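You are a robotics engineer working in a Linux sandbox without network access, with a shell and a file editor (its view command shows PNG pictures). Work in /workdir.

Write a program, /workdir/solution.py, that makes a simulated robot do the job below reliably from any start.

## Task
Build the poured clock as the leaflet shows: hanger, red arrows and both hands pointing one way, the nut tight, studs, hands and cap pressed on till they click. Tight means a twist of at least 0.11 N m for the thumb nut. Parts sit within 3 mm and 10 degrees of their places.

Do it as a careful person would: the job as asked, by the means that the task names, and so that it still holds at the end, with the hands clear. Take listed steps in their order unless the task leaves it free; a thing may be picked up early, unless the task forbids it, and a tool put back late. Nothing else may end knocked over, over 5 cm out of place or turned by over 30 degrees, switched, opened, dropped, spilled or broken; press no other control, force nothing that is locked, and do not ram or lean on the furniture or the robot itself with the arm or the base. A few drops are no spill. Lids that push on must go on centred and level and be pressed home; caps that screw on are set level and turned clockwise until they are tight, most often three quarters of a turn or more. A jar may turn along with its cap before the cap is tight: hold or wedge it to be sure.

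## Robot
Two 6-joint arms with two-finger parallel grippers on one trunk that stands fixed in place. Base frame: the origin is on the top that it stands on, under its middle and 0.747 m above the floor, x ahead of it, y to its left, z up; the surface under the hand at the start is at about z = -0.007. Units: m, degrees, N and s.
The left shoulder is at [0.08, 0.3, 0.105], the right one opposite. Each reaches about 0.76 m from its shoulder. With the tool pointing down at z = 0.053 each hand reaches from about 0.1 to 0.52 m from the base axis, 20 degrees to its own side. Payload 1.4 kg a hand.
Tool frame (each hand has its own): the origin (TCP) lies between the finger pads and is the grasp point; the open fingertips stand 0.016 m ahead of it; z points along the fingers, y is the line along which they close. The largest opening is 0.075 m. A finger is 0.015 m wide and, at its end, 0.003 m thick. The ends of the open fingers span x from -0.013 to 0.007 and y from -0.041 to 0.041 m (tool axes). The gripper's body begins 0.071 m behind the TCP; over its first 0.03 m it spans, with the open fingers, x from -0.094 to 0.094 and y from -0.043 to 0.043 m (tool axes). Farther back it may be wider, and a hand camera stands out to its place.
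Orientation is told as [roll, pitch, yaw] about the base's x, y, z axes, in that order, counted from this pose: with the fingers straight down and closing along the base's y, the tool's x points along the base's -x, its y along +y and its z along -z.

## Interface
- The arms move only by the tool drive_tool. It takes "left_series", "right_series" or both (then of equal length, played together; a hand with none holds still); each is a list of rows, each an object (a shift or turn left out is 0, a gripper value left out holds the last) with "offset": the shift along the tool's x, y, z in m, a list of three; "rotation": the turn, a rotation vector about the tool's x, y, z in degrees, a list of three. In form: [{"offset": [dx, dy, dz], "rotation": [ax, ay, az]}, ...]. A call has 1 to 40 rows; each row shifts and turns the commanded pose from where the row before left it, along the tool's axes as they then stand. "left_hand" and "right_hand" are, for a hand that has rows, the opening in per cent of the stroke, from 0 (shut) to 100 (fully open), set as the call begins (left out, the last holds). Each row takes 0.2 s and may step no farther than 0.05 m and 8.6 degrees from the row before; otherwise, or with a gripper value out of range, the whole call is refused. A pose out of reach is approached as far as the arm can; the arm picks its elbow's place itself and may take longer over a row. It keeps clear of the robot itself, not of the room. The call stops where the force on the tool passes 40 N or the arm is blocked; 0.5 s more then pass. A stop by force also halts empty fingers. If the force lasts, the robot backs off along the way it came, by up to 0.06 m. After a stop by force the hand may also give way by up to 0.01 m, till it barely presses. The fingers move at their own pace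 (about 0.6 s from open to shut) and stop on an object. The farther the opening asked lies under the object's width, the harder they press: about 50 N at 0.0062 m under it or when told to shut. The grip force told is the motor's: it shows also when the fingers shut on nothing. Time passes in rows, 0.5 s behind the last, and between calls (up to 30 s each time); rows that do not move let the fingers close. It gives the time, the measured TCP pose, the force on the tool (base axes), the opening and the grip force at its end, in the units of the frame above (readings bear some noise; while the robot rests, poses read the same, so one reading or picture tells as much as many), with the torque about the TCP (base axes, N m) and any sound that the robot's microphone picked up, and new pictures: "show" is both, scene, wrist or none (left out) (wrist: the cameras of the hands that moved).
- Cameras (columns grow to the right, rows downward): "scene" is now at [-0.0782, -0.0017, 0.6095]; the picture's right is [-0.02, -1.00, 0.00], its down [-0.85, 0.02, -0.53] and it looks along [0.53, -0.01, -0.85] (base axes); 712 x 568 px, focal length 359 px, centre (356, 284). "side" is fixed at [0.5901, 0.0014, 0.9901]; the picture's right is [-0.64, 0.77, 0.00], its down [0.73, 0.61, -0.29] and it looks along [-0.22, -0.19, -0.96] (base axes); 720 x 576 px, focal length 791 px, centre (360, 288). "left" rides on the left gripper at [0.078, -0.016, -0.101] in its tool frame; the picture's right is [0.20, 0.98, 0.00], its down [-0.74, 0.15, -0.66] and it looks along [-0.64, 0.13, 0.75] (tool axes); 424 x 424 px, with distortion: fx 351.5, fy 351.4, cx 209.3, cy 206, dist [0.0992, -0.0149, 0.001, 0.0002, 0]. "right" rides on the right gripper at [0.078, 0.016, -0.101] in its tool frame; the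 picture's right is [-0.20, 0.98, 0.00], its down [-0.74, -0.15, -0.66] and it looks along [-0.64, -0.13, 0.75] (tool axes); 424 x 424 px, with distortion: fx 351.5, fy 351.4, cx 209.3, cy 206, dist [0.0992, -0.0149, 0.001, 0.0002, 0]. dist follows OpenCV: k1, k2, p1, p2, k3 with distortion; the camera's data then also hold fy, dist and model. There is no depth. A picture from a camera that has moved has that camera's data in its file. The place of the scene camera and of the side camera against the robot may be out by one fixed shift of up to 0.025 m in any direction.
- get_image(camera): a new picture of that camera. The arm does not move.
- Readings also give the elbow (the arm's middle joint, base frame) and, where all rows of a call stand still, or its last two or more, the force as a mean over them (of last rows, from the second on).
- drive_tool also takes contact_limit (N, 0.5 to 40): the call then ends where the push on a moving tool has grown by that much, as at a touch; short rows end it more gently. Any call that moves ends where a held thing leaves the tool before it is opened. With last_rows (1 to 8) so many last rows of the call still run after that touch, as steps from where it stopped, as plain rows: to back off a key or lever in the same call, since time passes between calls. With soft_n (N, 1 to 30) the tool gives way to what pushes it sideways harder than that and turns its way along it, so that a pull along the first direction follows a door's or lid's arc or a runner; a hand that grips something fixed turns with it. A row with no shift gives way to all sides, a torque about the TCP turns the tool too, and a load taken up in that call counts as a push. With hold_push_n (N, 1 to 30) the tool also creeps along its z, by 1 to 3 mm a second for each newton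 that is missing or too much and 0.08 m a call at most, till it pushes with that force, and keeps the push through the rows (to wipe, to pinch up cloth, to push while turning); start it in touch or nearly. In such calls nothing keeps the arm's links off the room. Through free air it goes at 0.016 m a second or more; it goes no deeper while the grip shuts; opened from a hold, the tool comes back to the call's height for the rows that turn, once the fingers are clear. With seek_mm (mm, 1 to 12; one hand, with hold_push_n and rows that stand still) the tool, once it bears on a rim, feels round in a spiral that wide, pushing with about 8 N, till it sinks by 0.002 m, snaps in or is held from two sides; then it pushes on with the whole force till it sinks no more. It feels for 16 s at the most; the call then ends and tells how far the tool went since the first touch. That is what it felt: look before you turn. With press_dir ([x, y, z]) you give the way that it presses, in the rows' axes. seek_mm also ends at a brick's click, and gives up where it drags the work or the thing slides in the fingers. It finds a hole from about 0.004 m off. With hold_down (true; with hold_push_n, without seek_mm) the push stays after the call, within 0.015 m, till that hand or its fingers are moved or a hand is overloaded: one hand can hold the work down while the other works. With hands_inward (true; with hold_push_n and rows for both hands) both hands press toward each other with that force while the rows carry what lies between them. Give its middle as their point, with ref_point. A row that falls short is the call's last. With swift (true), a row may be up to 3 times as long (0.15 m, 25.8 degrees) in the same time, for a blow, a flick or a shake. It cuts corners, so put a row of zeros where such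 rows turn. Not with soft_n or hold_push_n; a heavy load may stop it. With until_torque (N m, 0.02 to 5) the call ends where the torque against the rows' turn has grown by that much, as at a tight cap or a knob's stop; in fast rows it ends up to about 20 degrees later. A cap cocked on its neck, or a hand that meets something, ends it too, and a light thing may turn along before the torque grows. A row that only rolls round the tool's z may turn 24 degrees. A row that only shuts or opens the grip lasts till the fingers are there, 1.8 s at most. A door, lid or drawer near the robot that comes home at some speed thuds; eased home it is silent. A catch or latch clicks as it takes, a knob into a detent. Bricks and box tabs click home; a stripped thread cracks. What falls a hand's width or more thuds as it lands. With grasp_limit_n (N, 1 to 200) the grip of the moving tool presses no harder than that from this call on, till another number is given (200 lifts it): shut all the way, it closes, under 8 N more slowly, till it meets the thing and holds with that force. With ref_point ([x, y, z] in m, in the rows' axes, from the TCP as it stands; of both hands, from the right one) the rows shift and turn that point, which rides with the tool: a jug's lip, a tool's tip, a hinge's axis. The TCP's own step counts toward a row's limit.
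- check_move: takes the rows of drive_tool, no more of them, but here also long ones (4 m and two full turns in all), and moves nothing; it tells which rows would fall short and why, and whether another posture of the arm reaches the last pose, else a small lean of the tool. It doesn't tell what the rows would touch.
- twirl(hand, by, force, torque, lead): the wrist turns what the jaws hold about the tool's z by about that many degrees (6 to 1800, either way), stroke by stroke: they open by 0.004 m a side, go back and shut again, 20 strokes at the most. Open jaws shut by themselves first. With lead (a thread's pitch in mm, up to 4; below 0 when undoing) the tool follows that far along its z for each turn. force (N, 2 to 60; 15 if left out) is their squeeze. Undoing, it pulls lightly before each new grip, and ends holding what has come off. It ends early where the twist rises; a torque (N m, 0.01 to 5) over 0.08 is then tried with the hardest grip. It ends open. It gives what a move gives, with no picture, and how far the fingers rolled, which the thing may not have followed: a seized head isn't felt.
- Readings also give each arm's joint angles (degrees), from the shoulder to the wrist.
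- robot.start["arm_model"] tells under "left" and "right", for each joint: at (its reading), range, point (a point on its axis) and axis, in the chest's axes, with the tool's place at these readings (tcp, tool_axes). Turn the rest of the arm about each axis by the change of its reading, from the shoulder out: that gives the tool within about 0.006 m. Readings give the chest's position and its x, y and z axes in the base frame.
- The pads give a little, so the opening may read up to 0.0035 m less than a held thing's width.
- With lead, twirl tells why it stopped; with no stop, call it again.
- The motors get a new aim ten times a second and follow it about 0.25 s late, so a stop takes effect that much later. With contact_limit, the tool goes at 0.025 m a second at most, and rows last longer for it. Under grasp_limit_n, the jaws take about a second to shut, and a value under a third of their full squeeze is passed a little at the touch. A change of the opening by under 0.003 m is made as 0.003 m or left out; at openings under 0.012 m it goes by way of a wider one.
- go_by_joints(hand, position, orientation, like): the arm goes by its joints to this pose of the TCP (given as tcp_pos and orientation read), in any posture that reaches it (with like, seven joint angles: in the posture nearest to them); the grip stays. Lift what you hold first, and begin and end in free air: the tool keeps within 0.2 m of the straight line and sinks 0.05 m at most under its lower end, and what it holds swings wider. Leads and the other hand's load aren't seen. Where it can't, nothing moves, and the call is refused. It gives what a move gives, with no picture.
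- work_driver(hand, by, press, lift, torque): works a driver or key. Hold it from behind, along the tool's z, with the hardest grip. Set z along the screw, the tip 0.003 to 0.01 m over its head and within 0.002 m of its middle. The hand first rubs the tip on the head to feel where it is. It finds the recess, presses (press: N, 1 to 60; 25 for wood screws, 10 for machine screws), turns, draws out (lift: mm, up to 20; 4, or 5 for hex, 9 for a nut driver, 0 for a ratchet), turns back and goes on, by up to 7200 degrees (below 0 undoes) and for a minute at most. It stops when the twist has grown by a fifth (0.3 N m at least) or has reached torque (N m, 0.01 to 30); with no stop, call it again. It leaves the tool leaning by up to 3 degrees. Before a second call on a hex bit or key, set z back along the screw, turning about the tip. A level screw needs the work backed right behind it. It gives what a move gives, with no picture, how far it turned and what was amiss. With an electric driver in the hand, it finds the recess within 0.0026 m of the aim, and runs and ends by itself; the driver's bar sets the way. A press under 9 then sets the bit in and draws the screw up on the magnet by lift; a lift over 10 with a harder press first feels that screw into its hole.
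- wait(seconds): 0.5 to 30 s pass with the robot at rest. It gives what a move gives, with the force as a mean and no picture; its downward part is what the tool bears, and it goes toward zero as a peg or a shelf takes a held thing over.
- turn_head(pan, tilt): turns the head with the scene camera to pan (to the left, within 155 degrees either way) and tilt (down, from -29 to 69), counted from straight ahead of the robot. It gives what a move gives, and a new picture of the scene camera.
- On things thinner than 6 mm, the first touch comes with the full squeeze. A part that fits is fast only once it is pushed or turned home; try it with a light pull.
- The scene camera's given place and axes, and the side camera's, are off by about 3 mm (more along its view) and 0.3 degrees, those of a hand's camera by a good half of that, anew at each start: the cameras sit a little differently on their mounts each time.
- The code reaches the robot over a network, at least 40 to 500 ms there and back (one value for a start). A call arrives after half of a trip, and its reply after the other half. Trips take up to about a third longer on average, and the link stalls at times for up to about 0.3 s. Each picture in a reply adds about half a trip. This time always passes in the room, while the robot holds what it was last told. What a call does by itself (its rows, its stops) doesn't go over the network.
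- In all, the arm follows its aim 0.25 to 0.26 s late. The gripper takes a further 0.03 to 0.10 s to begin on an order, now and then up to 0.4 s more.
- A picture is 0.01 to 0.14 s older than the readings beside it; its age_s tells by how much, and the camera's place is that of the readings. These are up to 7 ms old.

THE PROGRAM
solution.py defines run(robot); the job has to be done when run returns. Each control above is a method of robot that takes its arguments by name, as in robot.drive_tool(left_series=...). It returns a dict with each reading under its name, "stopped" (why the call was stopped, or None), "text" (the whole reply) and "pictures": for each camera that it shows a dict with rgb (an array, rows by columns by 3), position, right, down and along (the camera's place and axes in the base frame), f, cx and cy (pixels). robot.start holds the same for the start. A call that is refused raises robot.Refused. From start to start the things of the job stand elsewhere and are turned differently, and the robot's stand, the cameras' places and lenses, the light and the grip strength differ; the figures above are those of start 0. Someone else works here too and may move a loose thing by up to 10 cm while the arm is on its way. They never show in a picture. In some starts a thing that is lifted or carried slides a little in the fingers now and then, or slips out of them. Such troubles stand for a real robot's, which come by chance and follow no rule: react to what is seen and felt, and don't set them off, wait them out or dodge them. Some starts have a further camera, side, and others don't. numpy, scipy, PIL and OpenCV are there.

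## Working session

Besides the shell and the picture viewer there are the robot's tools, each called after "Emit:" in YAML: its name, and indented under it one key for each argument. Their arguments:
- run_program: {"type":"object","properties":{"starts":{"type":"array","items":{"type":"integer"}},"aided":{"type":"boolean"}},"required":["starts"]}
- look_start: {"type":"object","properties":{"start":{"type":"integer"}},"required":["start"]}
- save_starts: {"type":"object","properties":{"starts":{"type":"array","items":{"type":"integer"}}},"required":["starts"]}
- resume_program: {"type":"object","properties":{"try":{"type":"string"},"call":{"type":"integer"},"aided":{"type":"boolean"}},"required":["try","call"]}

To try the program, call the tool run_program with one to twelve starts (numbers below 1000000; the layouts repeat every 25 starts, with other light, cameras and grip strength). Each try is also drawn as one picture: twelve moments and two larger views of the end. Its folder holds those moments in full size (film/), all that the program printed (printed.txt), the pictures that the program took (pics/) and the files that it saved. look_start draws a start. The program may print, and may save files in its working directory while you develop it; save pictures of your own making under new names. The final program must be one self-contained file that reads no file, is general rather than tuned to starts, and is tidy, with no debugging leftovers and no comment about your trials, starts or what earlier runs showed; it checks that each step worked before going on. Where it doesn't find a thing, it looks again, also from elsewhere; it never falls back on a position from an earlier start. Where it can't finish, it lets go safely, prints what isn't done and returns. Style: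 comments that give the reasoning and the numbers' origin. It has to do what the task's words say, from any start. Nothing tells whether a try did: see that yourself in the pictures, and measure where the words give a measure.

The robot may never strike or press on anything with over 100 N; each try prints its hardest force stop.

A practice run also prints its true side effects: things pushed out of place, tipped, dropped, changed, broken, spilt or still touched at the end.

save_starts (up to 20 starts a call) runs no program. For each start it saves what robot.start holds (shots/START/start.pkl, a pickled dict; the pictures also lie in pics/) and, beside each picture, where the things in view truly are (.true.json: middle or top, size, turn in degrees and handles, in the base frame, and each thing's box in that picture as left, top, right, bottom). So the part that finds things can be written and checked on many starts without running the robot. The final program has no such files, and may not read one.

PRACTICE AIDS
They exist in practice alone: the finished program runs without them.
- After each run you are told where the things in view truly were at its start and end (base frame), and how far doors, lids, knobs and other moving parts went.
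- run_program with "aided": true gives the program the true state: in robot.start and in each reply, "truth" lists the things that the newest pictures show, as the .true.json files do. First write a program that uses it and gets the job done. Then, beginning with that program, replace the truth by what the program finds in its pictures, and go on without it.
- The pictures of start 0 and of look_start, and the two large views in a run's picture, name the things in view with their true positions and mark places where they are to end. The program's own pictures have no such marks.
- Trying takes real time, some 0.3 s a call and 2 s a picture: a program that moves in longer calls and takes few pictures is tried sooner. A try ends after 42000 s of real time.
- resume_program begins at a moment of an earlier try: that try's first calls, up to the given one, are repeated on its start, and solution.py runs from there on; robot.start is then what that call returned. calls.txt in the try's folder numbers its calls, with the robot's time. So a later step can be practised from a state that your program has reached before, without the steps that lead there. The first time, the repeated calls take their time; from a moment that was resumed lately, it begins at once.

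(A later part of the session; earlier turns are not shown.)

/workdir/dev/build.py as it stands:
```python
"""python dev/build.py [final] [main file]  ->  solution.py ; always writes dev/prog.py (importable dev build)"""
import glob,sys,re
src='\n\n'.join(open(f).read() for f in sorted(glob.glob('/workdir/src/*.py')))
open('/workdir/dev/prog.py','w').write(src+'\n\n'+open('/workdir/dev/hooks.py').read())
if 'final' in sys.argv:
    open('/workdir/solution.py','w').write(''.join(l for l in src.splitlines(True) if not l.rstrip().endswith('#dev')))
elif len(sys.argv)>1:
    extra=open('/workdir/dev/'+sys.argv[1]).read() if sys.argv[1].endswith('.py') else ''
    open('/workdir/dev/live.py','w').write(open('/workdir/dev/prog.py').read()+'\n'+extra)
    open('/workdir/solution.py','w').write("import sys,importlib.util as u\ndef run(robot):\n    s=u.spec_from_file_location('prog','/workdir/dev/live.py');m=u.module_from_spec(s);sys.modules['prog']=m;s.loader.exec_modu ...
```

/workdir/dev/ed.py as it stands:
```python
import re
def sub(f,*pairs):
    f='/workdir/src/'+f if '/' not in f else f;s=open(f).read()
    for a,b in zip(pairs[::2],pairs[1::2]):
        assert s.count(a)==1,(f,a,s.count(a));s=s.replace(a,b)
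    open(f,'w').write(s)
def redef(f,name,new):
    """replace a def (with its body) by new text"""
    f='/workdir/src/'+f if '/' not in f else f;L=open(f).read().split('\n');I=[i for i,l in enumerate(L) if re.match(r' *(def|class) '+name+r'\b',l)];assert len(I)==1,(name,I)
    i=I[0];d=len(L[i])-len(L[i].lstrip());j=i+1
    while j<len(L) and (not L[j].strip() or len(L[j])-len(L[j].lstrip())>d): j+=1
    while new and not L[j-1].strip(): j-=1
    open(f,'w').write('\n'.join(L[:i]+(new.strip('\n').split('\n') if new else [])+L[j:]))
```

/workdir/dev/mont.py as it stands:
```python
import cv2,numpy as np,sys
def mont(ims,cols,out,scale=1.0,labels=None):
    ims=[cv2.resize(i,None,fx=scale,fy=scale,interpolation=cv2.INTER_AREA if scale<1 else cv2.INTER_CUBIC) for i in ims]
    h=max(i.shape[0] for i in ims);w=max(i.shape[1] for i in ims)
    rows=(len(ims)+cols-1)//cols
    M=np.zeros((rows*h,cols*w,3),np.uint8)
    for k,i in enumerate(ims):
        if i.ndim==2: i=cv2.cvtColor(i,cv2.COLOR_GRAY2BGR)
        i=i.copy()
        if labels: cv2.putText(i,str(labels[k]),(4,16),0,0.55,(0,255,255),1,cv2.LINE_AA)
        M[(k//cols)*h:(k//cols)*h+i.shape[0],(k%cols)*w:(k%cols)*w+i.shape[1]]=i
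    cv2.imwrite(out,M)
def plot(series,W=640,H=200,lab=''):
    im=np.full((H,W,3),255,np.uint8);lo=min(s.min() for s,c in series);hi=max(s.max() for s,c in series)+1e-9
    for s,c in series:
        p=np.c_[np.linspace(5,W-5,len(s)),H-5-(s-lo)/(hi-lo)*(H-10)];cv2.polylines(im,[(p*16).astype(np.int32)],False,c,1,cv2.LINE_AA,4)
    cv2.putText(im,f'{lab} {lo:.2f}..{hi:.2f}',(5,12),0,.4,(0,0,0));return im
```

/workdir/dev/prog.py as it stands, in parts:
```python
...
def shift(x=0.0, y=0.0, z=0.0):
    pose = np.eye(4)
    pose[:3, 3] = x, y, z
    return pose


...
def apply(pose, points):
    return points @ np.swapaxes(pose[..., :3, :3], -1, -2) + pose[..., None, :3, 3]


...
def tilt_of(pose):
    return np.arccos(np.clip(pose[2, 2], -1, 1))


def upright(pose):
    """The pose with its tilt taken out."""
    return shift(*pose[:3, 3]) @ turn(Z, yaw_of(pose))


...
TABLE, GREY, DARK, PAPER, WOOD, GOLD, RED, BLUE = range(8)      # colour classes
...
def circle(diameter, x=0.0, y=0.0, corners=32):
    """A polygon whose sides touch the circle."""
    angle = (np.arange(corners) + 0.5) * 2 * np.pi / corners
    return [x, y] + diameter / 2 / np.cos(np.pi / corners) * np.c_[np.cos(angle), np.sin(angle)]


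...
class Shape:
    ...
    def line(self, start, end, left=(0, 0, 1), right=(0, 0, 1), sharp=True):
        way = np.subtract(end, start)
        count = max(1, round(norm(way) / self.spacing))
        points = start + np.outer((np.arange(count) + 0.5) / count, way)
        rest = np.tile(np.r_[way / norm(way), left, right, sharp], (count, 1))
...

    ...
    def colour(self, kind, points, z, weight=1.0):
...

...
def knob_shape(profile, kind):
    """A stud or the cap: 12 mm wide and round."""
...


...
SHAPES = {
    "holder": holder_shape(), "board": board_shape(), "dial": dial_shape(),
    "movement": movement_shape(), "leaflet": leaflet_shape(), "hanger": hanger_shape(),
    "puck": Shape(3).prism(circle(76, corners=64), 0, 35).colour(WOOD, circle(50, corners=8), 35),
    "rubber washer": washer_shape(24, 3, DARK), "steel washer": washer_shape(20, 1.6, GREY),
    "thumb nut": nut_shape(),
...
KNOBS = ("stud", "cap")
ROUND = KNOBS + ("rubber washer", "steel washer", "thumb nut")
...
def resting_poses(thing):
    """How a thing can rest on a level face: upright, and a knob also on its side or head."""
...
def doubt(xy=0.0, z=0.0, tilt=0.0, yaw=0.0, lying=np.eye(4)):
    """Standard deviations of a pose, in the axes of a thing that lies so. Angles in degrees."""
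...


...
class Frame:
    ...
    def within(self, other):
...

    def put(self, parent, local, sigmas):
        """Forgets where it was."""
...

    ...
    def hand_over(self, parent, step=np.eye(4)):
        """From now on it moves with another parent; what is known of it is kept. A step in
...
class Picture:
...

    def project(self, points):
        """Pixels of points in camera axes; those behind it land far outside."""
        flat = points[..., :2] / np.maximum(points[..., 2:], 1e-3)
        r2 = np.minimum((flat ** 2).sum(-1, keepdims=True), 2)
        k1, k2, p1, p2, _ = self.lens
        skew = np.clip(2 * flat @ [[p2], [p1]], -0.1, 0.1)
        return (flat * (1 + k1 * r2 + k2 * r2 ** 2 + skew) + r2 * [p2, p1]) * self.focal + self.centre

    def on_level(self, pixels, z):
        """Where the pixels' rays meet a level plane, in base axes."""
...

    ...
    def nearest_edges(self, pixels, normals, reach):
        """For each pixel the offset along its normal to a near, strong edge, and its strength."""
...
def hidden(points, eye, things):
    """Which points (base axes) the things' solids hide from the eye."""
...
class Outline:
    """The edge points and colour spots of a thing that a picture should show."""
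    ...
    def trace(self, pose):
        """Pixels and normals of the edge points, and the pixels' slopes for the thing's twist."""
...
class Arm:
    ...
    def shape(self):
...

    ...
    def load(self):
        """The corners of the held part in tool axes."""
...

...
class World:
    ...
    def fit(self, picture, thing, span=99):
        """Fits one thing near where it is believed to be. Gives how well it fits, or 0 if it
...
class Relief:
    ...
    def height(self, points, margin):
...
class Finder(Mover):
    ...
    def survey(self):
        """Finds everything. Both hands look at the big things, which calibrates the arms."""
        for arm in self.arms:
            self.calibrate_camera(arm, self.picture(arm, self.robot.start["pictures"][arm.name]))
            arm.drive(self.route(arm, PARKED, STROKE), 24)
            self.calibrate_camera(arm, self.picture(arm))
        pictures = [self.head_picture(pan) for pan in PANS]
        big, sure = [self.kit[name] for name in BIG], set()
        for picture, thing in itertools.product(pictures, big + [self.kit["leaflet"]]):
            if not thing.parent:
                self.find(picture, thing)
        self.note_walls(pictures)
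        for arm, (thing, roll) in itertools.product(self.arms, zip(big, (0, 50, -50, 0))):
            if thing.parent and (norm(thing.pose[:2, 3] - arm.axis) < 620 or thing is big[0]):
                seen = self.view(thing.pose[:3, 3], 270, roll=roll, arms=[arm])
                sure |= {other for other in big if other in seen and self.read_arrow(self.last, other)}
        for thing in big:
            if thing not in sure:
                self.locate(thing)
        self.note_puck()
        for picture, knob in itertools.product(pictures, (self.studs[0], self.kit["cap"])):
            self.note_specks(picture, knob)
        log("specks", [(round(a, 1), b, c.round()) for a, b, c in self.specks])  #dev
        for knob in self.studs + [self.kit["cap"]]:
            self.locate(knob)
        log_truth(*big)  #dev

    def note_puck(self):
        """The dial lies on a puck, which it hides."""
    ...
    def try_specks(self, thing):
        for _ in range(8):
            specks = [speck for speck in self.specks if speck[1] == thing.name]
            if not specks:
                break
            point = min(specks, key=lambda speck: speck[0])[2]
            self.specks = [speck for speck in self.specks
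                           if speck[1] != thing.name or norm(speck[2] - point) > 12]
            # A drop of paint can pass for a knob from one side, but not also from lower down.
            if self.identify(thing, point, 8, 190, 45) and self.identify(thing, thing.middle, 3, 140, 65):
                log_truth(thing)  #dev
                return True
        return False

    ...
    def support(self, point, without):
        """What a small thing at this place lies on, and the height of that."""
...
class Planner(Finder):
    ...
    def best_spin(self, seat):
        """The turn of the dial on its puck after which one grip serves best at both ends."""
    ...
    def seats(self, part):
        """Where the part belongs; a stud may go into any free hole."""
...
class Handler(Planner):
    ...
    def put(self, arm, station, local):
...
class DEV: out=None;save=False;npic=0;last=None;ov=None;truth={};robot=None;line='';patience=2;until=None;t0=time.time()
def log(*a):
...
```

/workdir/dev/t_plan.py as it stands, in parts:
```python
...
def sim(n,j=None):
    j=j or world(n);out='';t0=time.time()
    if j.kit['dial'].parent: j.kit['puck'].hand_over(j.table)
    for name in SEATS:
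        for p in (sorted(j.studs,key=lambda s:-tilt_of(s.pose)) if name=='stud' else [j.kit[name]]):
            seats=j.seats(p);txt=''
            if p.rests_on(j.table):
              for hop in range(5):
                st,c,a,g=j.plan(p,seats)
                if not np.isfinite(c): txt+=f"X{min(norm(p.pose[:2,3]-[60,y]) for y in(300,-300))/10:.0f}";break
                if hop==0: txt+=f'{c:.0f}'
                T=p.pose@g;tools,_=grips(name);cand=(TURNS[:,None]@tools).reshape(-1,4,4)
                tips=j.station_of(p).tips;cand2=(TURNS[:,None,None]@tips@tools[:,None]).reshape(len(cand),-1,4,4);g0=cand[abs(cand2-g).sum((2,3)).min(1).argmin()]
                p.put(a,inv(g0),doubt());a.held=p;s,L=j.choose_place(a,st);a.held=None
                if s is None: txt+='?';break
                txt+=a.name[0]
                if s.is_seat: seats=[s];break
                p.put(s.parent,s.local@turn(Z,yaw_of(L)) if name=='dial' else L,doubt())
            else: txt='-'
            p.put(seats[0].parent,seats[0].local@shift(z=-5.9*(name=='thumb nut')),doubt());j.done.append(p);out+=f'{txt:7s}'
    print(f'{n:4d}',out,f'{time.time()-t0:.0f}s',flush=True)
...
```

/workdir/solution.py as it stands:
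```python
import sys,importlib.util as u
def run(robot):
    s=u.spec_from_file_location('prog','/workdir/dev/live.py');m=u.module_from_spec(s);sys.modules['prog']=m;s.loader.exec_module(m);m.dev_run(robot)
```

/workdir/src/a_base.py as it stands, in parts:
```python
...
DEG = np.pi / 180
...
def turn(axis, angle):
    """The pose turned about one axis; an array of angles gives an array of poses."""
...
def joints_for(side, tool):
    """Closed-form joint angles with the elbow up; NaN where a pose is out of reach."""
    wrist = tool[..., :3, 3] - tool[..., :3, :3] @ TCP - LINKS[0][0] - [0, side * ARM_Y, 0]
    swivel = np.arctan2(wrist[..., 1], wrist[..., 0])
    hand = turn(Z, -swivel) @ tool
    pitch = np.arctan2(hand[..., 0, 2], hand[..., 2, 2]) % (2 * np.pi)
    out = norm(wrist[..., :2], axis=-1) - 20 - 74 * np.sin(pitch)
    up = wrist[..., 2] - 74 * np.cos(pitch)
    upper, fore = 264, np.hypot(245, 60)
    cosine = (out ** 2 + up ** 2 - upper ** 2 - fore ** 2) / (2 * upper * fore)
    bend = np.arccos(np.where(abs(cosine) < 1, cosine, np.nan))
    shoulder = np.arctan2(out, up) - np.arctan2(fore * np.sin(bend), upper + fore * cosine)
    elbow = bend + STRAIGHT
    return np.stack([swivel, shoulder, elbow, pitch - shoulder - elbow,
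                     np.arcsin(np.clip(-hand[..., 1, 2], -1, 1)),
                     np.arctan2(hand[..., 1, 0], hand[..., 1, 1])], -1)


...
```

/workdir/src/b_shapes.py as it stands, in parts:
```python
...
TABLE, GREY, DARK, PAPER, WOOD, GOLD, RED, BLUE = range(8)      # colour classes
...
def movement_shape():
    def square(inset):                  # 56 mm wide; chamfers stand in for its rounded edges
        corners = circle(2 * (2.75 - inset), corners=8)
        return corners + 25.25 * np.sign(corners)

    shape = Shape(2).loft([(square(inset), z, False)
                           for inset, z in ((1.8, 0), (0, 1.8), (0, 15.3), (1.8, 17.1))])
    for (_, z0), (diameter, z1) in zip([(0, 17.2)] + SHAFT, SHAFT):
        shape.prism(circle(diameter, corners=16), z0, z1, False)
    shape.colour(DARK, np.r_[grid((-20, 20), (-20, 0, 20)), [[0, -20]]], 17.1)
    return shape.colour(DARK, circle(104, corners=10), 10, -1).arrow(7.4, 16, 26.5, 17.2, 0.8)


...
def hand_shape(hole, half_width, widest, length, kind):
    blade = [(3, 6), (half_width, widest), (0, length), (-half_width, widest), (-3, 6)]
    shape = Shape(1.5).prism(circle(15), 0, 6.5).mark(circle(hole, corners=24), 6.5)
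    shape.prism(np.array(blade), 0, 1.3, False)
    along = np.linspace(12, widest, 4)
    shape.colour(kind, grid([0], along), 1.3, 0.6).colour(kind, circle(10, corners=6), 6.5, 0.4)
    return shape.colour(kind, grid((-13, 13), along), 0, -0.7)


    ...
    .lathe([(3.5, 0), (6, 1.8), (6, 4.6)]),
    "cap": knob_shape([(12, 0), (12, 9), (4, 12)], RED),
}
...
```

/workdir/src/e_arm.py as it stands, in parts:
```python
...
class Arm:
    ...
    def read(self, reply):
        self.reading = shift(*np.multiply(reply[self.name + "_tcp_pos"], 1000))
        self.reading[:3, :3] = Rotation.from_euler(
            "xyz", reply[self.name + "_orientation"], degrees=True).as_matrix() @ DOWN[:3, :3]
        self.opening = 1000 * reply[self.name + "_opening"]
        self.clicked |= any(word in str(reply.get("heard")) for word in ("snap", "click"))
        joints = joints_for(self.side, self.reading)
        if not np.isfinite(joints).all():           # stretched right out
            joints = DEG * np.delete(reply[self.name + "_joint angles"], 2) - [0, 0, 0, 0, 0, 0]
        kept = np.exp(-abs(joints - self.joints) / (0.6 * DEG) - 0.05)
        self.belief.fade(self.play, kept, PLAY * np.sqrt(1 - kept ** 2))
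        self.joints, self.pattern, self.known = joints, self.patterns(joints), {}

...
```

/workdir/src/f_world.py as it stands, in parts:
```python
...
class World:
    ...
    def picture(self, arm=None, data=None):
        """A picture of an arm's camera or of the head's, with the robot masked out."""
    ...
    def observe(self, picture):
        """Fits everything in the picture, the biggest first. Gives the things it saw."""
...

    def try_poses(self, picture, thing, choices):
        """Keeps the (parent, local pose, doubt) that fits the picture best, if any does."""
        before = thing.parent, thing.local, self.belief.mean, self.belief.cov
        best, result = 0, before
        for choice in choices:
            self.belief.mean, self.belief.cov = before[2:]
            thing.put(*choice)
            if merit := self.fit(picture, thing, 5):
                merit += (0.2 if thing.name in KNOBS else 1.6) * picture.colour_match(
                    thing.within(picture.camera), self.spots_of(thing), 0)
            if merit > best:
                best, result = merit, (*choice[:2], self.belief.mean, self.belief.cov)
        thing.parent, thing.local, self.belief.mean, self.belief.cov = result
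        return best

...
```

```bash
cd /workdir/dev; export OMP_NUM_THREADS=1; PYTHONPATH=. python - <<'EOF'
from ed import *
sub('e_arm.py','''        if not np.isfinite(joints).all():           # stretched right out
            joints = DEG * np.delete(reply[self.name + "_joint angles"], 2) - [0, 0, 0, 0, 0, 0]
''','')
sub('a_base.py','np.where(abs(cosine) < 1, cosine, np.nan)','np.where(abs(cosine) < 1.004, np.clip(cosine, -1, 1), np.nan)')
sub('./t_plan.py',"j.kit['puck'].hand_over(j.table)","j.note_puck()","              for hop in","              if name=='dial': an=j.best_spin(seats[0]);p.hand_over(p.parent,turn(Z,an));out+=f'{an/DEG:4.0f}:'\n              for hop in")
EOF
python build.py run; python -m pyflakes prog.py 2>&1 | head; (python t_plan.py "range(0,25)" > /tmp/p1.txt &) ; python t_plan.py "[25,32,36,38,39,41,42,43,45,57,59,67,82,109,117]" > /tmp/p2.txt; sleep 38; cat /tmp/p1.txt /tmp/p2.txt | cut -c1-40 | paste - - -
```

```text
python3.13: No module named pyflakes
   0 0r     1r     1r       90:4r     1r	   1 0l     1l     1l       80:4r     1l	   2 1l     2l     1l        0:4r     1l
   3 0r     1r     0r        0:5l     1r	   4 1r     3r     1r        0:4r     1r	   5 0l     1r     1r      -50:4r     1r
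   6 0r     1r     1r        0:4l     1r	   7 0l     2l     1r        0:5r     1r	   8 0l     2l     1l        0:4l     1l
   9 0l     9ll    2l        0:4r     2l	  10 2l     7rl    1r        0:5r     1r	  11 1l     2r     1l      120:4r     1l
  12 0l     6rl    1r      -80:4l     1r	  13 X29    1r     1r      -90:4l     1r	  14 2l     1r     0l     -140:5r     1r
  15 0r     2r     1r        0:4r     1r	  16 0l     2r     1r        0:5r     1r	  17 6rl    X63    X66       0:4r     X7
  18 X11    2r     1l      110:4r     1l	  19 0l     2r     1l     -180:4r     1r	  20 5rr    2r     1r        0:4l     1r
  21 0l     6rl    1l      -80:4r     1r	  22 0r     1r     1r        0:4l     1r	  23 0r     6rl    1r      -80:4r     1r
  24 0l     1r     0l        0:5r     1l	  25 0l     2r     1l       70:4r     1r	  32 0l     2l     1l        0:4r     1l
  36 1r     1r     1l      120:4r     1r	  38 1r     8rr    1r      -90:4l     1r	  39 1r     2r     1l     -120:4r     1l
  41 0l     1r     1r       50:5r     1r	  42 2r     2r     1r        0:4r     1r	  43 X11    3r     1l      110:4r     1l
  45 2l     1r     1l        0:4l     1r	  57 0l     2l     1l        0:4r     1l	  59 0l     9ll    2l        0:4r     2l
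  67 6rl    X63    X66       0:4r     X7	  82 0l     2l     1l        0:4r     1l	 109 0l     9ll    2l        0:4r     2l
 117 2r     2r     1r        0:4r     1r		
```

Emit:
run_program:
  starts: [2,21]
  aided: true

```text
start 2: the program ran to its end; ended at 104 s after 64 calls; force stops 0; side effects: clock works is still touched; picture: runs/030_start2/film.png
truly, at the start (base frame, m): clock holder middle [0.427, 0.157, 0.009], turned -171.0 degrees; clock movement middle [0.168, 0.162, 0.021], turned -47.0 degrees; steel hanger middle [0.454, -0.034, 0.012], turned -79.0 degrees; rubber washer middle [0.318, -0.06, 0.012], turned -169.0 degrees; poured dial middle [0.372, 0.362, 0.03], turned -127.0 degrees; steel washer middle [0.327, -0.109, 0.012], turned -169.0 degrees; thumb nut middle [0.337, -0.159, 0.015], turned -169.0 degrees; hour stud middle [0.164, 0.044, 0.0], turned 60.0 degrees; hour stud middle [0.278, 0.028, 0.0], turned -88.0 degrees; hour stud middle [0.563, -0.126, 0.0], turned 179.0 degrees; hour stud middle [0.423, 0.029, 0.0], turned 87.0 degrees; hour hand middle [0.484, -0.095, 0.014], turned 101.0 degrees; minute hand middle [0.48, -0.146, 0.014], turned 101.0 degrees; red cap middle [0.282, 0.157, -0.001], turned -28.0 degrees; wooden puck middle [0.372, 0.362, 0.01], turned -167.0 degrees; parts board middle [0.413, -0.103, 0.005], turned -79.0 degrees
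truly, at the end (base frame, m): clock holder middle [0.427, 0.157, 0.009], turned -171.0 degrees; clock movement middle [0.424, 0.172, 0.039], turned -171.0 degrees; steel hanger middle [0.454, -0.034, 0.012], turned -79.0 degrees; rubber washer middle [0.318, -0.06, 0.012], turned -169.0 degrees; poured dial middle [0.372, 0.362, 0.03], turned -127.0 degrees; steel washer middle [0.327, -0.109, 0.012], turned -169.0 degrees; thumb nut middle [0.337, -0.159, 0.015], turned -169.0 degrees; hour stud middle [0.164, 0.044, 0.0], turned 60.0 degrees; hour stud middle [0.278, 0.028, 0.0], turned -88.0 degrees; hour stud middle [0.563, -0.126, 0.0], turned 179.0 degrees; hour stud middle [0.423, 0.029, 0.0], turned 87.0 degrees; hour hand middle [0.484, -0.095, 0.014], turned 101.0 degrees; minute hand middle [0.48, -0.146, 0.014], turned 101.0 degrees; red cap middle [0.282, 0.157, -0.001], turned -28.0 degrees; wooden puck middle [0.372, 0.362, 0.01], turned -167.0 degrees; leaflet middle [0.657, 0.124, 0.126], turned -84.0 degrees
CRASH        ~~~~~~~~~~~~~~~~~^~~~~~~~
TypeError: can't multiply sequence by non-int of type 'numpy.bool'

start 21: the program ran to its end; ended at 112 s after 62 calls; force stops 0; side effects: clock works is still touched; picture: runs/030_start21/film.png
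truly, at the start (base frame, m): clock holder middle [0.257, 0.145, 0.015], turned 117.0 degrees; clock movement middle [0.182, -0.139, 0.027], turned 59.0 degrees; steel hanger middle [0.42, -0.109, 0.018], turned -90.0 degrees; rubber washer middle [0.281, -0.11, 0.018], turned -180.0 degrees; poured dial middle [0.361, 0.333, 0.036], turned -172.0 degrees; steel washer middle [0.281, -0.16, 0.018], turned -180.0 degrees; thumb nut middle [0.281, -0.21, 0.021], turned -180.0 degrees; hour stud middle [0.236, -0.202, 0.006], turned 93.0 degrees; hour stud middle [0.498, -0.173, 0.006], turned -31.0 degrees; hour stud middle [0.373, -0.27, 0.006], turned 60.0 degrees; hour stud middle [0.409, 0.029, 0.006], turned -52.0 degrees; hour hand middle [0.438, -0.174, 0.02], turned 90.0 degrees; minute hand middle [0.424, -0.224, 0.02], turned 90.0 degrees; red cap middle [0.298, 0.007, 0.005], turned 162.0 degrees; parts board middle [0.366, -0.17, 0.011], turned -90.0 degrees; leaflet middle [0.629, 0.007, 0.132], turned -89.0 degrees
truly, at the end (base frame, m): clock holder middle [0.257, 0.145, 0.015], turned 117.0 degrees; clock movement middle [0.269, 0.15, 0.045], turned 117.0 degrees; steel hanger middle [0.42, -0.109, 0.018], turned -90.0 degrees; rubber washer middle [0.281, -0.11, 0.018], turned -180.0 degrees; poured dial middle [0.361, 0.333, 0.036], turned -172.0 degrees; steel washer middle [0.281, -0.16, 0.018], turned -180.0 degrees; thumb nut middle [0.281, -0.21, 0.021], turned -180.0 degrees; hour stud middle [0.236, -0.202, 0.006], turned 93.0 degrees; hour stud middle [0.498, -0.173, 0.006], turned -31.0 degrees; hour stud middle [0.373, -0.27, 0.006], turned 60.0 degrees; hour stud middle [0.409, 0.029, 0.006], turned -52.0 degrees; hour hand middle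 [0.438, -0.174, 0.02], turned 90.0 degrees; minute hand middle [0.424, -0.224, 0.02], turned 90.0 degrees; red cap middle [0.298, 0.007, 0.005], turned 162.0 degrees; parts board middle [0.366, -0.17, 0.011], turned -90.0 degrees; leaflet middle [0.629, 0.007, 0.132], turned -89.0 degrees
CRASH        ~~~~~~~~~~~~~~~~~^~~~~~~~
TypeError: can't multiply sequence by non-int of type 'numpy.bool'
```

```bash
cd /workdir; cut -c1-190 runs/030_start2/log.txt | grep -v "^  c" | head -90
```

```text
   p1:  fing(183 0.98 0.5 m2.1)
   p2:  fing(190 0.92 0.5 m0.5)
   p3:  fing(179 0.97 0.5 m2.8)
   p4:  fing(190 0.96 0.5 m0.4)
   p5:  hold(269 0.96 0.9 m0.4) hold(263 0.68 0.6 m0.4) hold(254 0.57 0.6 m1.2) hold!(261 0.42 0.6 m1.0) boar(349 0.95 1.0 m0.3) boar(358 0.76 1.0 m0.3) boar!(338 0.37 0.7 m0.3) boar!(324 0.
   p6:  hold(412 0.99 1.0 m2.2)
   p7:  boar(435 0.96 0.9 m2.1) hang(155 0.86 0.0 m0.8) hang(153 0.86 0.0 m0.8) hour(64 0.97 0.1 m1.0) hour(65 0.97 0.1 m0.4) rubb(78 0.97 1.0 m0.2) minu(74 0.96 0.9 m1.1) stee(46 0.87 0.1 m
   p8:  dial(342 0.92 0.9 m3.9)
   p9:  hold(319 0.90 0.9 m4.4) move(165 0.93 1.0 m1.8) boar(72 0.90 0.9 m3.7) hang(51 0.82 0.1 m0.5) hang(50 0.82 0.1 m0.7)
   p10:  hold(448 0.93 1.0 m1.1)
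   p11:  boar(482 0.96 0.9 m0.7) thum(86 1.00 1.0 m0.3) minu(80 0.96 0.9 m1.0) hang(72 0.90 0.7 m0.9) hour(72 0.97 0.5 m0.7) stee(53 0.96 0.9 m0.3)
   p12:  move(163 0.90 0.9 m1.7) hold(55 0.98 0.7 m1.4) dial(57 0.86 0.8 m3.1)
specks [(np.float64(0.3), 'stud', array([ 560., -123.,    2.])), (np.float64(1.1), 'stud', array([450., -83.,  10.])), (np.float64(0.0), 'stud', array([ 431., -142.,   10.])), (np.float64(0.
   p13:  boar(323 0.98 0.9 m1.2) minu(95 0.97 0.8 m1.9) hour(76 0.91 0.8 m1.3) hang(60 0.83 0.6 m0.9) stud!(29 0.48 0.3 m2.8) stud!(51 0.37 -1.1 m1.7) stud!(49 0.47 -0.2 m2.1) stud!(52 0.38 
   p14:  boar(297 0.93 0.9 m1.1) hold(103 0.95 0.9 m0.5) hang(98 0.94 0.8 m1.0) rubb(91 0.99 1.0 m0.5) minu(86 0.95 1.0 m1.2) stee(53 0.94 0.1 m0.4) stee(53 0.92 0.1 m0.2) stud!(39 0.38 -0.1
   p15:  minu(25 1.00 0.8 m2.3) boar(36 0.97 0.8 m1.6) stud(36 0.97 1.0 m0.3) stud(43 0.79 0.5 m0.5) stud(50 0.72 0.5 m1.0) stud!(48 0.48 0.5 m2.1) stud!(43 0.49 -0.4 m0.7) stud!(42 0.52 0.8
   p16:  minu(51 0.71 0.9 m1.1) minu(52 0.73 0.9 m1.3) boar(23 1.00 0.7 m1.9) hour(17 0.82 0.8 m1.5) stud(48 0.98 1.0 m0.2) stud!(65 0.54 0.5 m0.9) stud!(64 0.53 0.5 m1.3) stud!(57 0.53 0.5 
   TRUE stud [ 563. -126.    0.] z [-7.  7.] yaw 179.0 tilt 0 | est [ 559.8 -124.3    1.8] yaw 0.0 tilt 0.0
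   p17:  hold(325 0.94 0.9 m1.5) dial(65 0.91 0.4 m1.2) boar(54 0.93 0.8 m0.7) puck(20 0.85 0.5 m0.6) rubb(25 1.00 0.8 m0.9) stud(35 1.00 1.0 m0.3) stud!(43 0.49 0.5 m1.5) stud(46 0.74 0.5 m
   p18:  hold(275 0.80 0.8 m1.7) hold(275 0.86 0.8 m1.5) dial(74 0.86 0.1 m1.5) dial(68 0.90 0.1 m1.5) puck(19 1.00 0.5 m1.5) stud(55 0.96 0.9 m0.8) stud!(66 0.50 0.5 m3.9) stud!(64 0.53 0.5
   TRUE stud [278.  28.   0.] z [-7.  7.] yaw -88.0 tilt 0 | est [274.2  31.7   1.6] yaw 0.0 tilt 0.0
   p19:  hold(236 0.77 0.9 m0.6) hold(231 0.78 1.0 m0.8) hang(156 0.81 0.4 m1.2) hang(159 0.83 0.4 m1.0) boar(39 1.00 0.8 m0.6) stud(35 1.00 1.0 m0.6) stud(51 0.69 0.5 m1.7) stud(47 0.85 0.5
   p20:  hold(245 0.86 1.0 m1.6) hang(65 0.77 0.9 m0.7) hang(65 0.77 0.9 m0.6) boar(31 1.00 0.8 m0.9) stud(52 0.98 1.0 m0.2) stud!(64 0.52 0.5 m0.9) stud!(60 0.57 0.5 m0.9) stud!(62 0.47 0.5
   TRUE stud [423.  29.   0.] z [-7.  7.] yaw 87.0 tilt 0 | est [419.2  30.8   1.3] yaw 0.0 tilt 0.1
   p21:  move(158 0.95 0.5 m2.3) dial(34 1.00 0.7 m1.7) puck!(22 0.77 0.5 m1.2) stud(19 0.95 0.9 m3.1) stud(35 0.97 1.0 m0.3) stud!(46 0.30 -0.4 m2.0) stud!(49 0.29 0.5 m3.5) stud!(47 0.68 0
   p22:  move(140 0.90 0.0 m1.0) move(140 0.89 0.0 m0.9) dial(75 0.83 0.2 m0.6) dial(77 0.87 0.2 m1.0) hold(45 0.67 0.7 m2.3) hold(48 0.67 0.7 m1.4) puck(23 0.91 0.5 m1.2) stud(52 0.92 0.8 m
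   TRUE stud [164.  44.   0.] z [-7.  7.] yaw 60.0 tilt 0 | est [160.6  47.1   1.3] yaw 0.0 tilt 0.0
   p23:  dial(236 0.94 0.8 m2.0) hold(172 0.88 0.9 m2.2) puck(32 0.81 0.5 m1.2) puck(31 0.74 0.5 m0.4) move(26 1.00 0.3 m3.1) cap(32 1.00 1.0 m0.2) cap!(38 0.55 0.4 m0.4) cap(39 0.97 0.8 m2.
   p24:  hold(153 0.82 0.8 m1.9) dial(132 0.84 0.2 m0.9) dial(139 0.82 0.2 m0.9) puck(47 0.87 0.5 m0.9) cap(51 0.80 0.4 m0.4) cap!(42 0.62 1.0 m3.3) cap(41 0.68 1.0 m1.7) cap(43 0.72 1.0 m0.
   TRUE cap [282. 157.  -1.] z [-7.  5.] yaw -28.0 tilt 0 | est [276.7 157.9   0.7] yaw -126.7 tilt 90.0
   TRUE holder [427. 157.   9.] z [-7. 26.] yaw -171.0 tilt 0 | est [424.5 159.5  10.9] yaw -170.9 tilt 0.2
   TRUE board [ 413. -103.    5.] z [-7. 18.] yaw -79.0 tilt 0 | est [ 409.6 -101.3    7. ] yaw -79.2 tilt 0.0
   TRUE dial [372. 362.  30.] z [28. 33.] yaw -127.0 tilt 0 | est [371.1 366.5  32.5] yaw -126.5 tilt 0.3
   TRUE movement [168. 162.  21.] z [-7. 50.] yaw -47.0 tilt 0 | est [164.7 165.2  23.3] yaw -46.9 tilt 0.1
== surveyed call 46 real 55s cpu 14s
plan movement left lean 0 way 9 tip 0 cost 1.1 pick 0.0 1 stations
   p25:  move(203 0.98 1.0 m1.7)
   p26:  move(206 0.94 1.0 m1.1)
   p27:  move(211 0.95 0.9 m0.7)
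   miss [0.15 0.3  0.61]
   p28:  move(189 0.91 0.9 m0.5) cap!(16 0.56 0.8 m3.7)
   in hand [-0.31  0.52  1.35  0.13  0.02  0.1 ]
   TRUE movement [166. 163.  46.] z [18. 75.] yaw -47.0 tilt 0 | est [163.3 165.6  48.5] yaw -46.5 tilt 0.1
== held movement call 56 real 65s cpu 15s
   p29:  hold(202 0.95 0.9 m2.4) move(185 0.92 1.0 m0.6) boar(56 1.00 0.8 m1.9) stud(27 0.93 1.0 m1.3) hang(36 0.97 0.1 m0.2)
   p30:  hold(195 0.90 0.9 m0.5) move(186 0.89 0.9 m0.2) boar(49 1.00 0.7 m1.0) stud(32 1.00 1.0 m0.9)
   miss [ 0.56 -1.12  0.58]
   p31:  hold(201 0.84 0.9 m1.2) move(186 0.84 0.8 m0.3) boar(38 1.00 0.5 m1.0) stud(35 0.97 1.0 m1.1)
   off [0.2  0.79 5.66]
   p32:  hold(193 0.91 0.9 m0.7) move(186 0.91 0.8 m0.3) stud(29 1.00 1.0 m1.5) boar(33 1.00 0.5 m0.5)
   off [0.03 2.03 5.46]
Traceback (most recent call last):
  File "/workdir/dev/live.py", line 2192, in dev_run
    try: main(DEV.robot,job)
         ~~~~^^^^^^^^^^^^^^^
  File "/workdir/dev/live.py", line 2196, in main
    (job or Job(robot)).build()
    ~~~~~~~~~~~~~~~~~~~~~~~~~^^
  File "/workdir/dev/live.py", line 2121, in build
    self.mount(part)
    ~~~~~~~~~~^^^^^^
  File "/workdir/dev/live.py", line 2095, in mount
    self.carry(part)
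    ~~~~~~~~~~^^^^^^
  File "/workdir/dev/live.py", line 2062, in carry
    self.put(arm, station, local)
    ~~~~~~~~^^^^^^^^^^^^^^^^^^^^^
  File "/workdir/dev/live.py", line 1907, in put
    self.lower(arm, station, place)
    ~~~~~~~~~~^^^^^^^^^^^^^^^^^^^^^
  File "/workdir/dev/live.py", line 1866, in lower
    heights = [off[Z] + 5] * 2 * caught + [*np.arange(target, off[Z] + 4 * caught, 2.5)[::-1]]
              ~~~~~~~~~~~~~~~~~^~~~~~~~
TypeError: can't multiply sequence by non-int of type 'numpy.bool'

end 64 calls 32 pictures real 77s cpu 16s
```

```bash
cd /workdir; cat dev/ov.py dev/ov2.py dev/S; cd dev; python ov.py 030_start2 "[22,23,24]" 3 0.6 0,0,848,848 raw
```

```text
"""ov.py RUN "pics" [cols] [scale] [x0,y0,x1,y1] [raw]"""
import sys,glob,cv2,pickle,numpy as np
from mont import mont
a=sys.argv;d=sorted(glob.glob(f'/workdir/runs/{a[1]}' if '_' in a[1] else '/workdir/runs/*'))[-1];I=list(eval(a[2]))
if 'raw' in a:
    import prog
    ims=[cv2.resize((255*(pickle.load(open(f'{d}/ov/{i:03d}.pkl','rb'))[2]['rgb'][...,::-1]/255.)**.75).astype(np.uint8),None,fx=2,fy=2,interpolation=cv2.INTER_CUBIC) for i in I]
else: ims=[cv2.imread(f'{d}/ov/{i:03d}.jpg') for i in I]
if len(a)>5 and a[5]!='raw': x0,y0,x1,y1=[2*v for v in eval(a[5])];ims=[i[y0:y1,x0:x1] for i in ims]
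mont(ims,int(a[3]) if len(a)>3 else 3,'/workdir/v/a.png',float(a[4]) if len(a)>4 else .6,I)
"""ov2.py scale cols RUN:id:x0,y0,x1,y1 ...   raw crops with the present model's outline beside them"""
import sys,glob,cv2,pickle,numpy as np,prog
from prog import *
from mont import mont
S=float(sys.argv[1]);ims=[];lab=[]
for a in sys.argv[3:]:
    r,i,c=a.split(':')[:3];d=sorted(glob.glob(f'/workdir/runs/{r}*'))[-1];x0,y0,x1,y1=eval(c)
    w,arm,data=pickle.load(open(f'{d}/ov/{int(i):03d}.pkl','rb'))
    for t in w.things: t.shape=SHAPES[t.name]
    p=w.picture(arm,data);seen=w.observe(p);print(a,DEV.line);DEV.line=''
    im=cv2.resize((255*(data['rgb'][y0:y1,x0:x1,::-1]/255.)**.75).astype(np.uint8),None,fx=S,fy=S,interpolation=cv2.INTER_CUBIC);ov=im.copy();B=w.placed()
    for t in B:
        o=Outline(p,t,B)
        if len(o.edges):
            for u in o.trace(t.within(p.camera))[0]: cv2.circle(ov,tuple(np.round(((u-[x0,y0]+.5)*S-.5)*16).astype(int)),20,(0,255,0) if t in seen else (255,0,255),-1,cv2.LINE_AA,4)
    ims+=[ov] if a.endswith(':o') else [im,ov];lab+=[i]*(1 if a.endswith(':o') else 2)
mont(ims,int(sys.argv[2]),'/workdir/v/a.png',1,lab)
#!/bin/bash
/workdir/dev/L "$1*" "${2:-.}" "${3:-^end}" 200 | grep -v '^ miss\|^ p[0-9]' | sed 's/| est.*//; s/ at \[[^]]*\]//' | awk '/TRUE|Tz|^ off/{printf "%s", $0; next}{printf "\n%s", $0}' | sed 's/TRUE//g; s/\(dial\|holder\) \[[^]]*\] z \[[^]]*\]/\1/g; s/tilt 0//g; s/\.0 / /g; s/  */ /g'
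```

View /workdir/v/a.png

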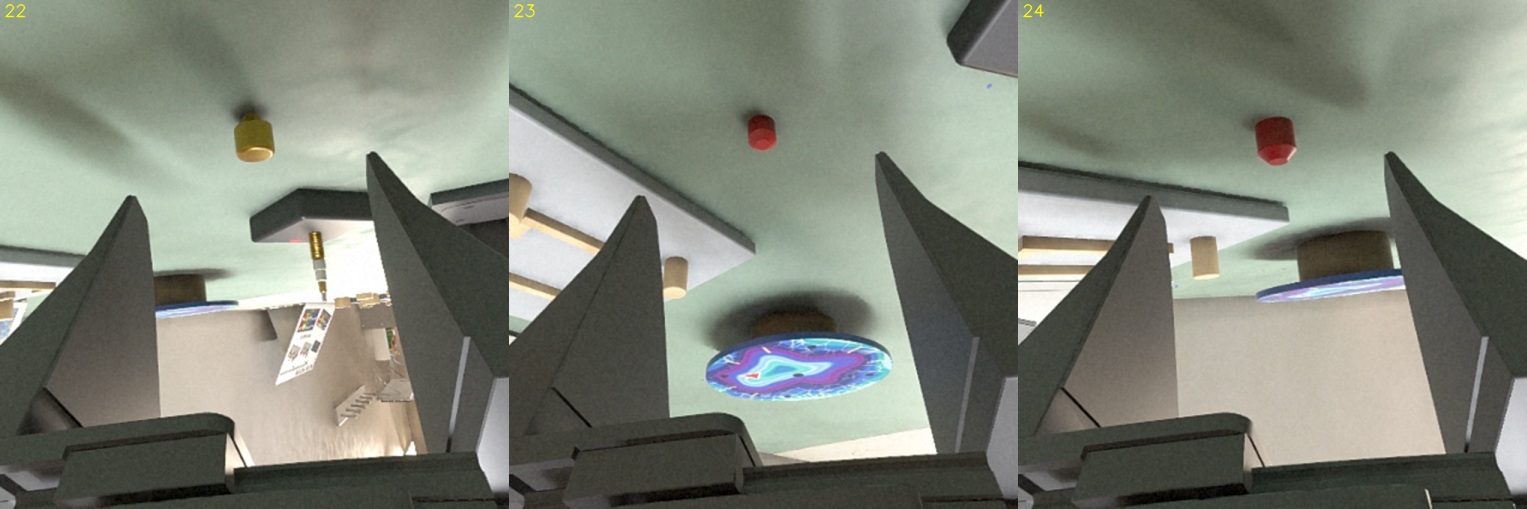

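```bash
cd /workdir/dev; export OMP_NUM_THREADS=1; PYTHONPATH=. python - <<'EOF'
from ed import *
sub('j_handling.py','''            heights = [off[Z] + 5] * 2 * caught + [*np.arange(target, off[Z] + 4 * caught, 2.5)[::-1]]
''','''            heights = np.arange(target, off[Z] + 4 * caught, 2.5)[::-1]
            if caught:
                heights = [off[Z] + 5] * 2 + [*heights]
''')
sub('d_vision.py','''    def project(self, points):''','''    def patches(self, thing):
        """Centres and areas of the patches that have the thing's colour."""
        member = self.layers[0][..., int(thing.shape.spots[0, 3])] * self.clear
        _, labels, _, centres = cv2.connectedComponentsWithStats(
            cv2.morphologyEx(np.uint8(member > 0.3), cv2.MORPH_CLOSE, np.ones((3, 3))))
        areas = np.bincount(labels.ravel(), member.ravel())
        keep = np.flatnonzero(areas[1:] > 1.5) + 1
        return centres[keep], areas[keep]

    def project(self, points):''')
redef('h_search.py','note_specks','''
    def find_specks(self, picture, thing):
        """Patches of a small part's colour and size that nothing known accounts for: the odds
        against each, its place and its pixel."""
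        relief, view, placed = self.relief(), inv(picture.camera.pose), self.placed()
        known = np.concatenate([apply(pose, other.shape.spots[
            (other.shape.spots[:, 3] == thing.shape.spots[0, 3]) & (other.shape.spots[:, 4] > 0), :3])
            for other, pose in placed.items()])
        known = picture.project(apply(view, known))
        leaflet = {other: pose for other, pose in placed.items() if other.name == "leaflet"}
        for pixel, area in zip(*picture.patches(thing)):
            ray = picture.on_level(np.tile(pixel, (23, 1)), self.table.pose[Z, 3] + np.c_[52:6:-2])
            point = ray[np.argmax(ray[:, Z] - 9.1 < relief.height(ray, 0))]
            scale = picture.focal[0] / apply(view, point[None])[0, Z]
            size = area / scale ** 2 / ConvexHull(thing.shape.corners[:, :2]).volume / 1.27
            if (0.08 < size < 3.5 and norm(point) < 1100
                    and (norm(known - pixel, axis=1) > 12 * scale).all()
                    and not hidden(point[None], picture.camera.pose[:3, 3], leaflet)):
                yield abs(np.log(size)) + (point[Z] > 25), point, pixel

    def note_specks(self, picture, thing):
        self.specks += [(odds, thing.name, point) for odds, point, _ in self.find_specks(picture, thing)]
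''')
redef('h_search.py','identify','''
    def identify(self, thing, point, distance, slant):
        """Whether the thing lies near the point, in any of the ways in which it can lie."""
        thing.parent = None
        self.view(point, distance, slant)
        specks = [(odds + norm(place - point) / 10, place, pixel)
                  for odds, place, pixel in (self.find_specks(self.last, thing) if self.last else [])
                  if norm(place - point) < 25]
        if not specks:
            return False
        _, point, pixel = min(specks, key=lambda speck: speck[0])
        (parent, z), choices = self.support(point, thing), []
        for lying in resting_poses(thing):
            middle = apply(lying, thing.shape.middle[None])[0]
            place = inv(parent.pose) @ shift(*self.last.on_level(pixel[None], z + middle[Z])[0, :2], z)
            any_way = thing.name in ROUND and abs(lying[Z, Z]) > 0.5
            sigmas = doubt(np.ptp(thing.shape.corners[:, Y]) / 8, 0.15, 0.3, 0 if any_way else 15, lying)
            choices += [(parent, upright(place) @ turn(Z, angle * DEG) @ shift(*-middle[:2]) @ lying, sigmas)
                        for angle in range(0, 360, 360 if any_way else 30)]
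        return bool(self.try_poses(self.last, thing, choices, 0.08 * (thing.name in KNOBS)))
''')
sub('h_search.py','point, 8, 190, 45) and self.identify(thing, thing.middle, 3, 140, 65)','point, 190, 45) and self.identify(thing, thing.middle, 140, 65)')
sub('f_world.py','def try_poses(self, picture, thing, choices):','def try_poses(self, picture, thing, choices, favour=0.0):','''that fits the picture best, if any does."""''','''that fits the picture best, if any does. The
        first may be favoured."""''','''                merit += (0.2 if''','''                merit += favour * (choice is choices[0]) + (0.2 if''')
EOF
python build.py run
cat > t_id.py <<'EOF'
"""t_id.py RUN name ids : replays identify on saved pictures"""
import sys,glob,prog
from prog import *
d=sorted(glob.glob(f'/workdir/runs/{sys.argv[1]}'))[-1]
for i in eval(sys.argv[3]):
    w,arm,data=pickle.load(open(f'{d}/ov/{i:03d}.pkl','rb'))
    for t in w.things: t.shape=SHAPES[t.name]
    p=w.picture(arm,data);w.observe(p);w.last=p;w.view=lambda *a:0;DEV.line=''
    t=[t for t in w.things if t.name==sys.argv[2] and not t.parent][0]
    pt=p.on_level(np.array([[209,206-351*.258]]),w.table.pose[2,3]+7)[0]
    print(i,[(round(a,1),b.round()) for a,b,c in w.find_specks(p,t)],w.identify(t,pt,0,0),t.middle,round(tilt_of(t.pose)/DEG),round(np.arctan2(t.pose[1,2],t.pose[0,2])/DEG),' '.join(x.split()[1] for x in DEV.line.split('(')[1:]))
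EOF
python t_id.py 030_start2 stud "range(13,23)"; python t_id.py 030_start2 cap "[23,24]"
```

```text
13 [(np.float64(0.3), array([ 434., -155.,    9.])), (np.float64(2.2), array([ 457., -117.,    9.])), (np.float64(0.0), array([ 560., -124.,    1.])), (np.float64(2.2), array([590.,  -5.,  45.]))] False [0.   0.   6.85] 0 0 0.40 0.30 0.46 0.58 0.47 0.55 0.61 0.50 0.40 0.37 0.53 0.43
14 [(np.float64(0.0), array([ 427., -129.,   10.])), (np.float64(1.3), array([419., -87.,  10.])), (np.float64(0.0), array([419.,  31.,   2.])), (np.float64(2.1), array([591.,  -2.,  46.]))] False [0.   0.   6.85] 0 0 
15 [(np.float64(0.2), array([ 560., -124.,    1.]))] True [ 560.78 -124.06    0.08] 0 -127 0.97 0.73 0.67 0.48 0.50 0.40 0.90 0.87 0.87 0.83 0.45 0.44 0.72 0.64
16 [(np.float64(0.2), array([ 560., -124.,    3.]))] True [ 560.9  -123.96    1.7 ] 0 -147 0.96 0.54 0.54 0.49 0.47 0.40 0.59 0.72 0.60 0.51 0.44 0.36 0.48 0.56
17 [(np.float64(0.2), array([274.,  31.,   3.])), (np.float64(2.3), array([347., -34.,  13.]))] True [274.61  31.51   1.4 ] 0 143 1.00 0.63 0.80 0.78 0.70 0.41 0.39 0.68 0.82 0.89 0.82 0.39 0.43 0.72
18 [(np.float64(0.1), array([274.,  31.,   2.])), (np.float64(0.1), array([415.,  29.,   2.]))] True [274.73  32.81   1.59] 0 82 0.94 0.40 0.57 0.43 0.52 0.50 0.27 0.36 0.49 0.40 0.54 0.45 0.50 0.52
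19 [(np.float64(2.1), array([368.,  35.,   3.])), (np.float64(0.1), array([419.,  31.,   3.]))] True [419.35  30.98   1.55] 0 -58 0.97 0.64 0.84 0.73 0.43 0.60 0.33 0.77 0.92 0.97 0.52 0.42 0.39 0.76
20 [(np.float64(2.5), array([416., -39.,  10.])), (np.float64(2.4), array([369.,  30.,   2.])), (np.float64(0.1), array([419.,  31.,   2.]))] True [419.7   31.47   1.25] 0 -146 0.96 0.56 0.55 0.47 0.47 0.50 0.48 0.43 0.60 0.53 0.60 0.56 0.48 0.43
21 [(np.float64(0.1), array([161.,  47.,   2.])), (np.float64(0.5), array([163., 162.,  20.])), (np.float64(3.2), array([164., 162.,  44.])), (np.float64(2.3), array([325., 307.,  10.]))] True [160.93  47.43   1.22] 0 -163 0.97 0.45 0.72 0.75 0.76 0.50 0.64 0.39 0.72 0.79 0.86 0.63 0.54 0.62
22 [(np.float64(0.0), array([160.,  46.,   3.])), (np.float64(0.6), array([163., 160.,  21.])), (np.float64(0.3), array([248., 702.,   3.]))] True [160.52  47.55   1.55] 0 43 0.91 0.47 0.38 0.56 0.54 0.47 0.42 0.35 0.38 0.44 0.66 0.42 0.37 0.52
23 [(np.float64(0.0), array([277., 157.,   3.]))] True [278.27 159.51   0.56] 0 80 1.00 0.57 0.95 0.97 0.53 0.53 0.67 0.59 0.94 1.00 0.97 0.49 0.61 1.00
24 [(np.float64(0.1), array([274., 155.,   3.]))] True [275.89 158.07   0.73] 90 -125 0.66 0.59 0.68 0.69 0.69 0.67 0.56 0.68 0.69 0.74 0.68 0.65 0.58 0.67
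```

```bash
cd /workdir/dev; export OMP_NUM_THREADS=1; cat > /tmp/x.py <<'EOF'
import sys;sys.path.insert(0,'/workdir/dev')
import prog
from prog import *
from mont import mont
d='/workdir/runs/030_start2';ims=[]
w,arm,data=pickle.load(open(f'{d}/ov/024.pkl','rb'));p=w.picture(arm,data);w.observe(p);t=w.kit['cap'];t.put(w.table,shift(277,158),doubt(2,.15,.3));print(w.fit(p,t),t.middle)
x0,y0,x1,y1=185,85,245,145;S=7
im=cv2.resize(data['rgb'][y0:y1,x0:x1,::-1],None,fx=S,fy=S,interpolation=cv2.INTER_CUBIC);o=Outline(p,t,w.placed())
for u in o.trace(t.within(p.camera))[0]: cv2.circle(im,tuple(np.round(((u-[x0,y0]+.5)*S-.5)*16).astype(int)),25,(0,255,0),-1,cv2.LINE_AA,4)
mont([im,pickle.load(open(f'{d}/ov/013.pkl','rb'))[2]['rgb'][:420,:420,::-1].copy()],2,'/workdir/v/a.png',1,[1,2])
EOF
python /tmp/x.py
```

```text
0.9341512296772139 [277.53 159.75   0.75]
```

View /workdir/v/a.png

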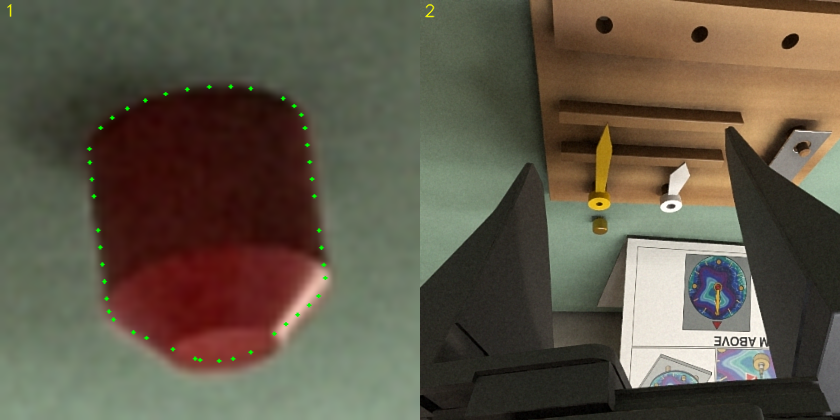

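```bash
cd /workdir/dev; export OMP_NUM_THREADS=1; cat > /tmp/x.py <<'EOF'
import sys;sys.path.insert(0,'/workdir/dev')
import prog
from prog import *
d='/workdir/runs/030_start2';R={}
for r,i in(('030_start2',24),('030_start2',23)):
  w,arm,data=pickle.load(open(f'/workdir/runs/{r}/ov/{i:03d}.pkl','rb'));p=w.picture(arm,data);w.observe(p);t=w.kit['cap'];b=w.belief.mean,w.belief.cov
  for z1,dt,zt in itertools.product((8.5,9,9.5,10),(5,6,7),(11.6,12,12.4)):
    w.belief.mean,w.belief.cov=b;t.shape=knob_shape([(12,0),(12,z1),(dt,zt)],RED);t.put(w.table,shift(277.8,159.7),doubt(.7,.15,.3));m=w.fit(p,t)
    o=Outline(p,t,w.placed());px,n,_=o.trace(t.within(p.camera));off,s=p.nearest_edges(px,n,3);R.setdefault((z1,dt,zt),[]).append(np.sqrt(np.mean(np.minimum(off**2,2))))
for k in sorted(R,key=lambda k:sum(R[k]))[:6]: print(k,np.array(R[k]))
EOF
python /tmp/x.py
```

```text
(9, 5, 12.4) [0.25 0.18]
(9, 6, 12.4) [0.25 0.21]
(9, 6, 12) [0.29 0.18]
(9, 7, 12) [0.28 0.24]
(9, 7, 11.6) [0.39 0.19]
(9.5, 6, 12.4) [0.33 0.26]
```

```bash
cd /workdir/dev; export OMP_NUM_THREADS=1; PYTHONPATH=. python - <<'EOF'
from ed import *
sub('b_shapes.py','(12, 9), (4, 12)]','(12, 9), (6, 12.2)]','along = np.linspace(12, widest, 4)','along = np.linspace(12, 0.87 * length, 5)','''    return shape.colour(DARK, circle(104''','''    shape.colour(GOLD, [0, 0], 25, 0.01)
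    return shape.colour(DARK, circle(104''')
EOF
python build.py run;python t_id.py 030_start2 cap "[23,24]" | sed 's/.*True//'
```

```text
 [278.25 159.48   0.66] 0 79 1.00 0.76 0.95 1.00 0.62 0.61 0.66 0.68 0.87 0.97 0.97 0.73 0.66 0.97
 [277.02 159.37   0.83] 0 58 0.98 0.64 0.71 0.71 0.65 0.37 0.41 0.67 0.68 0.71 0.69 0.47 0.50 0.59
```

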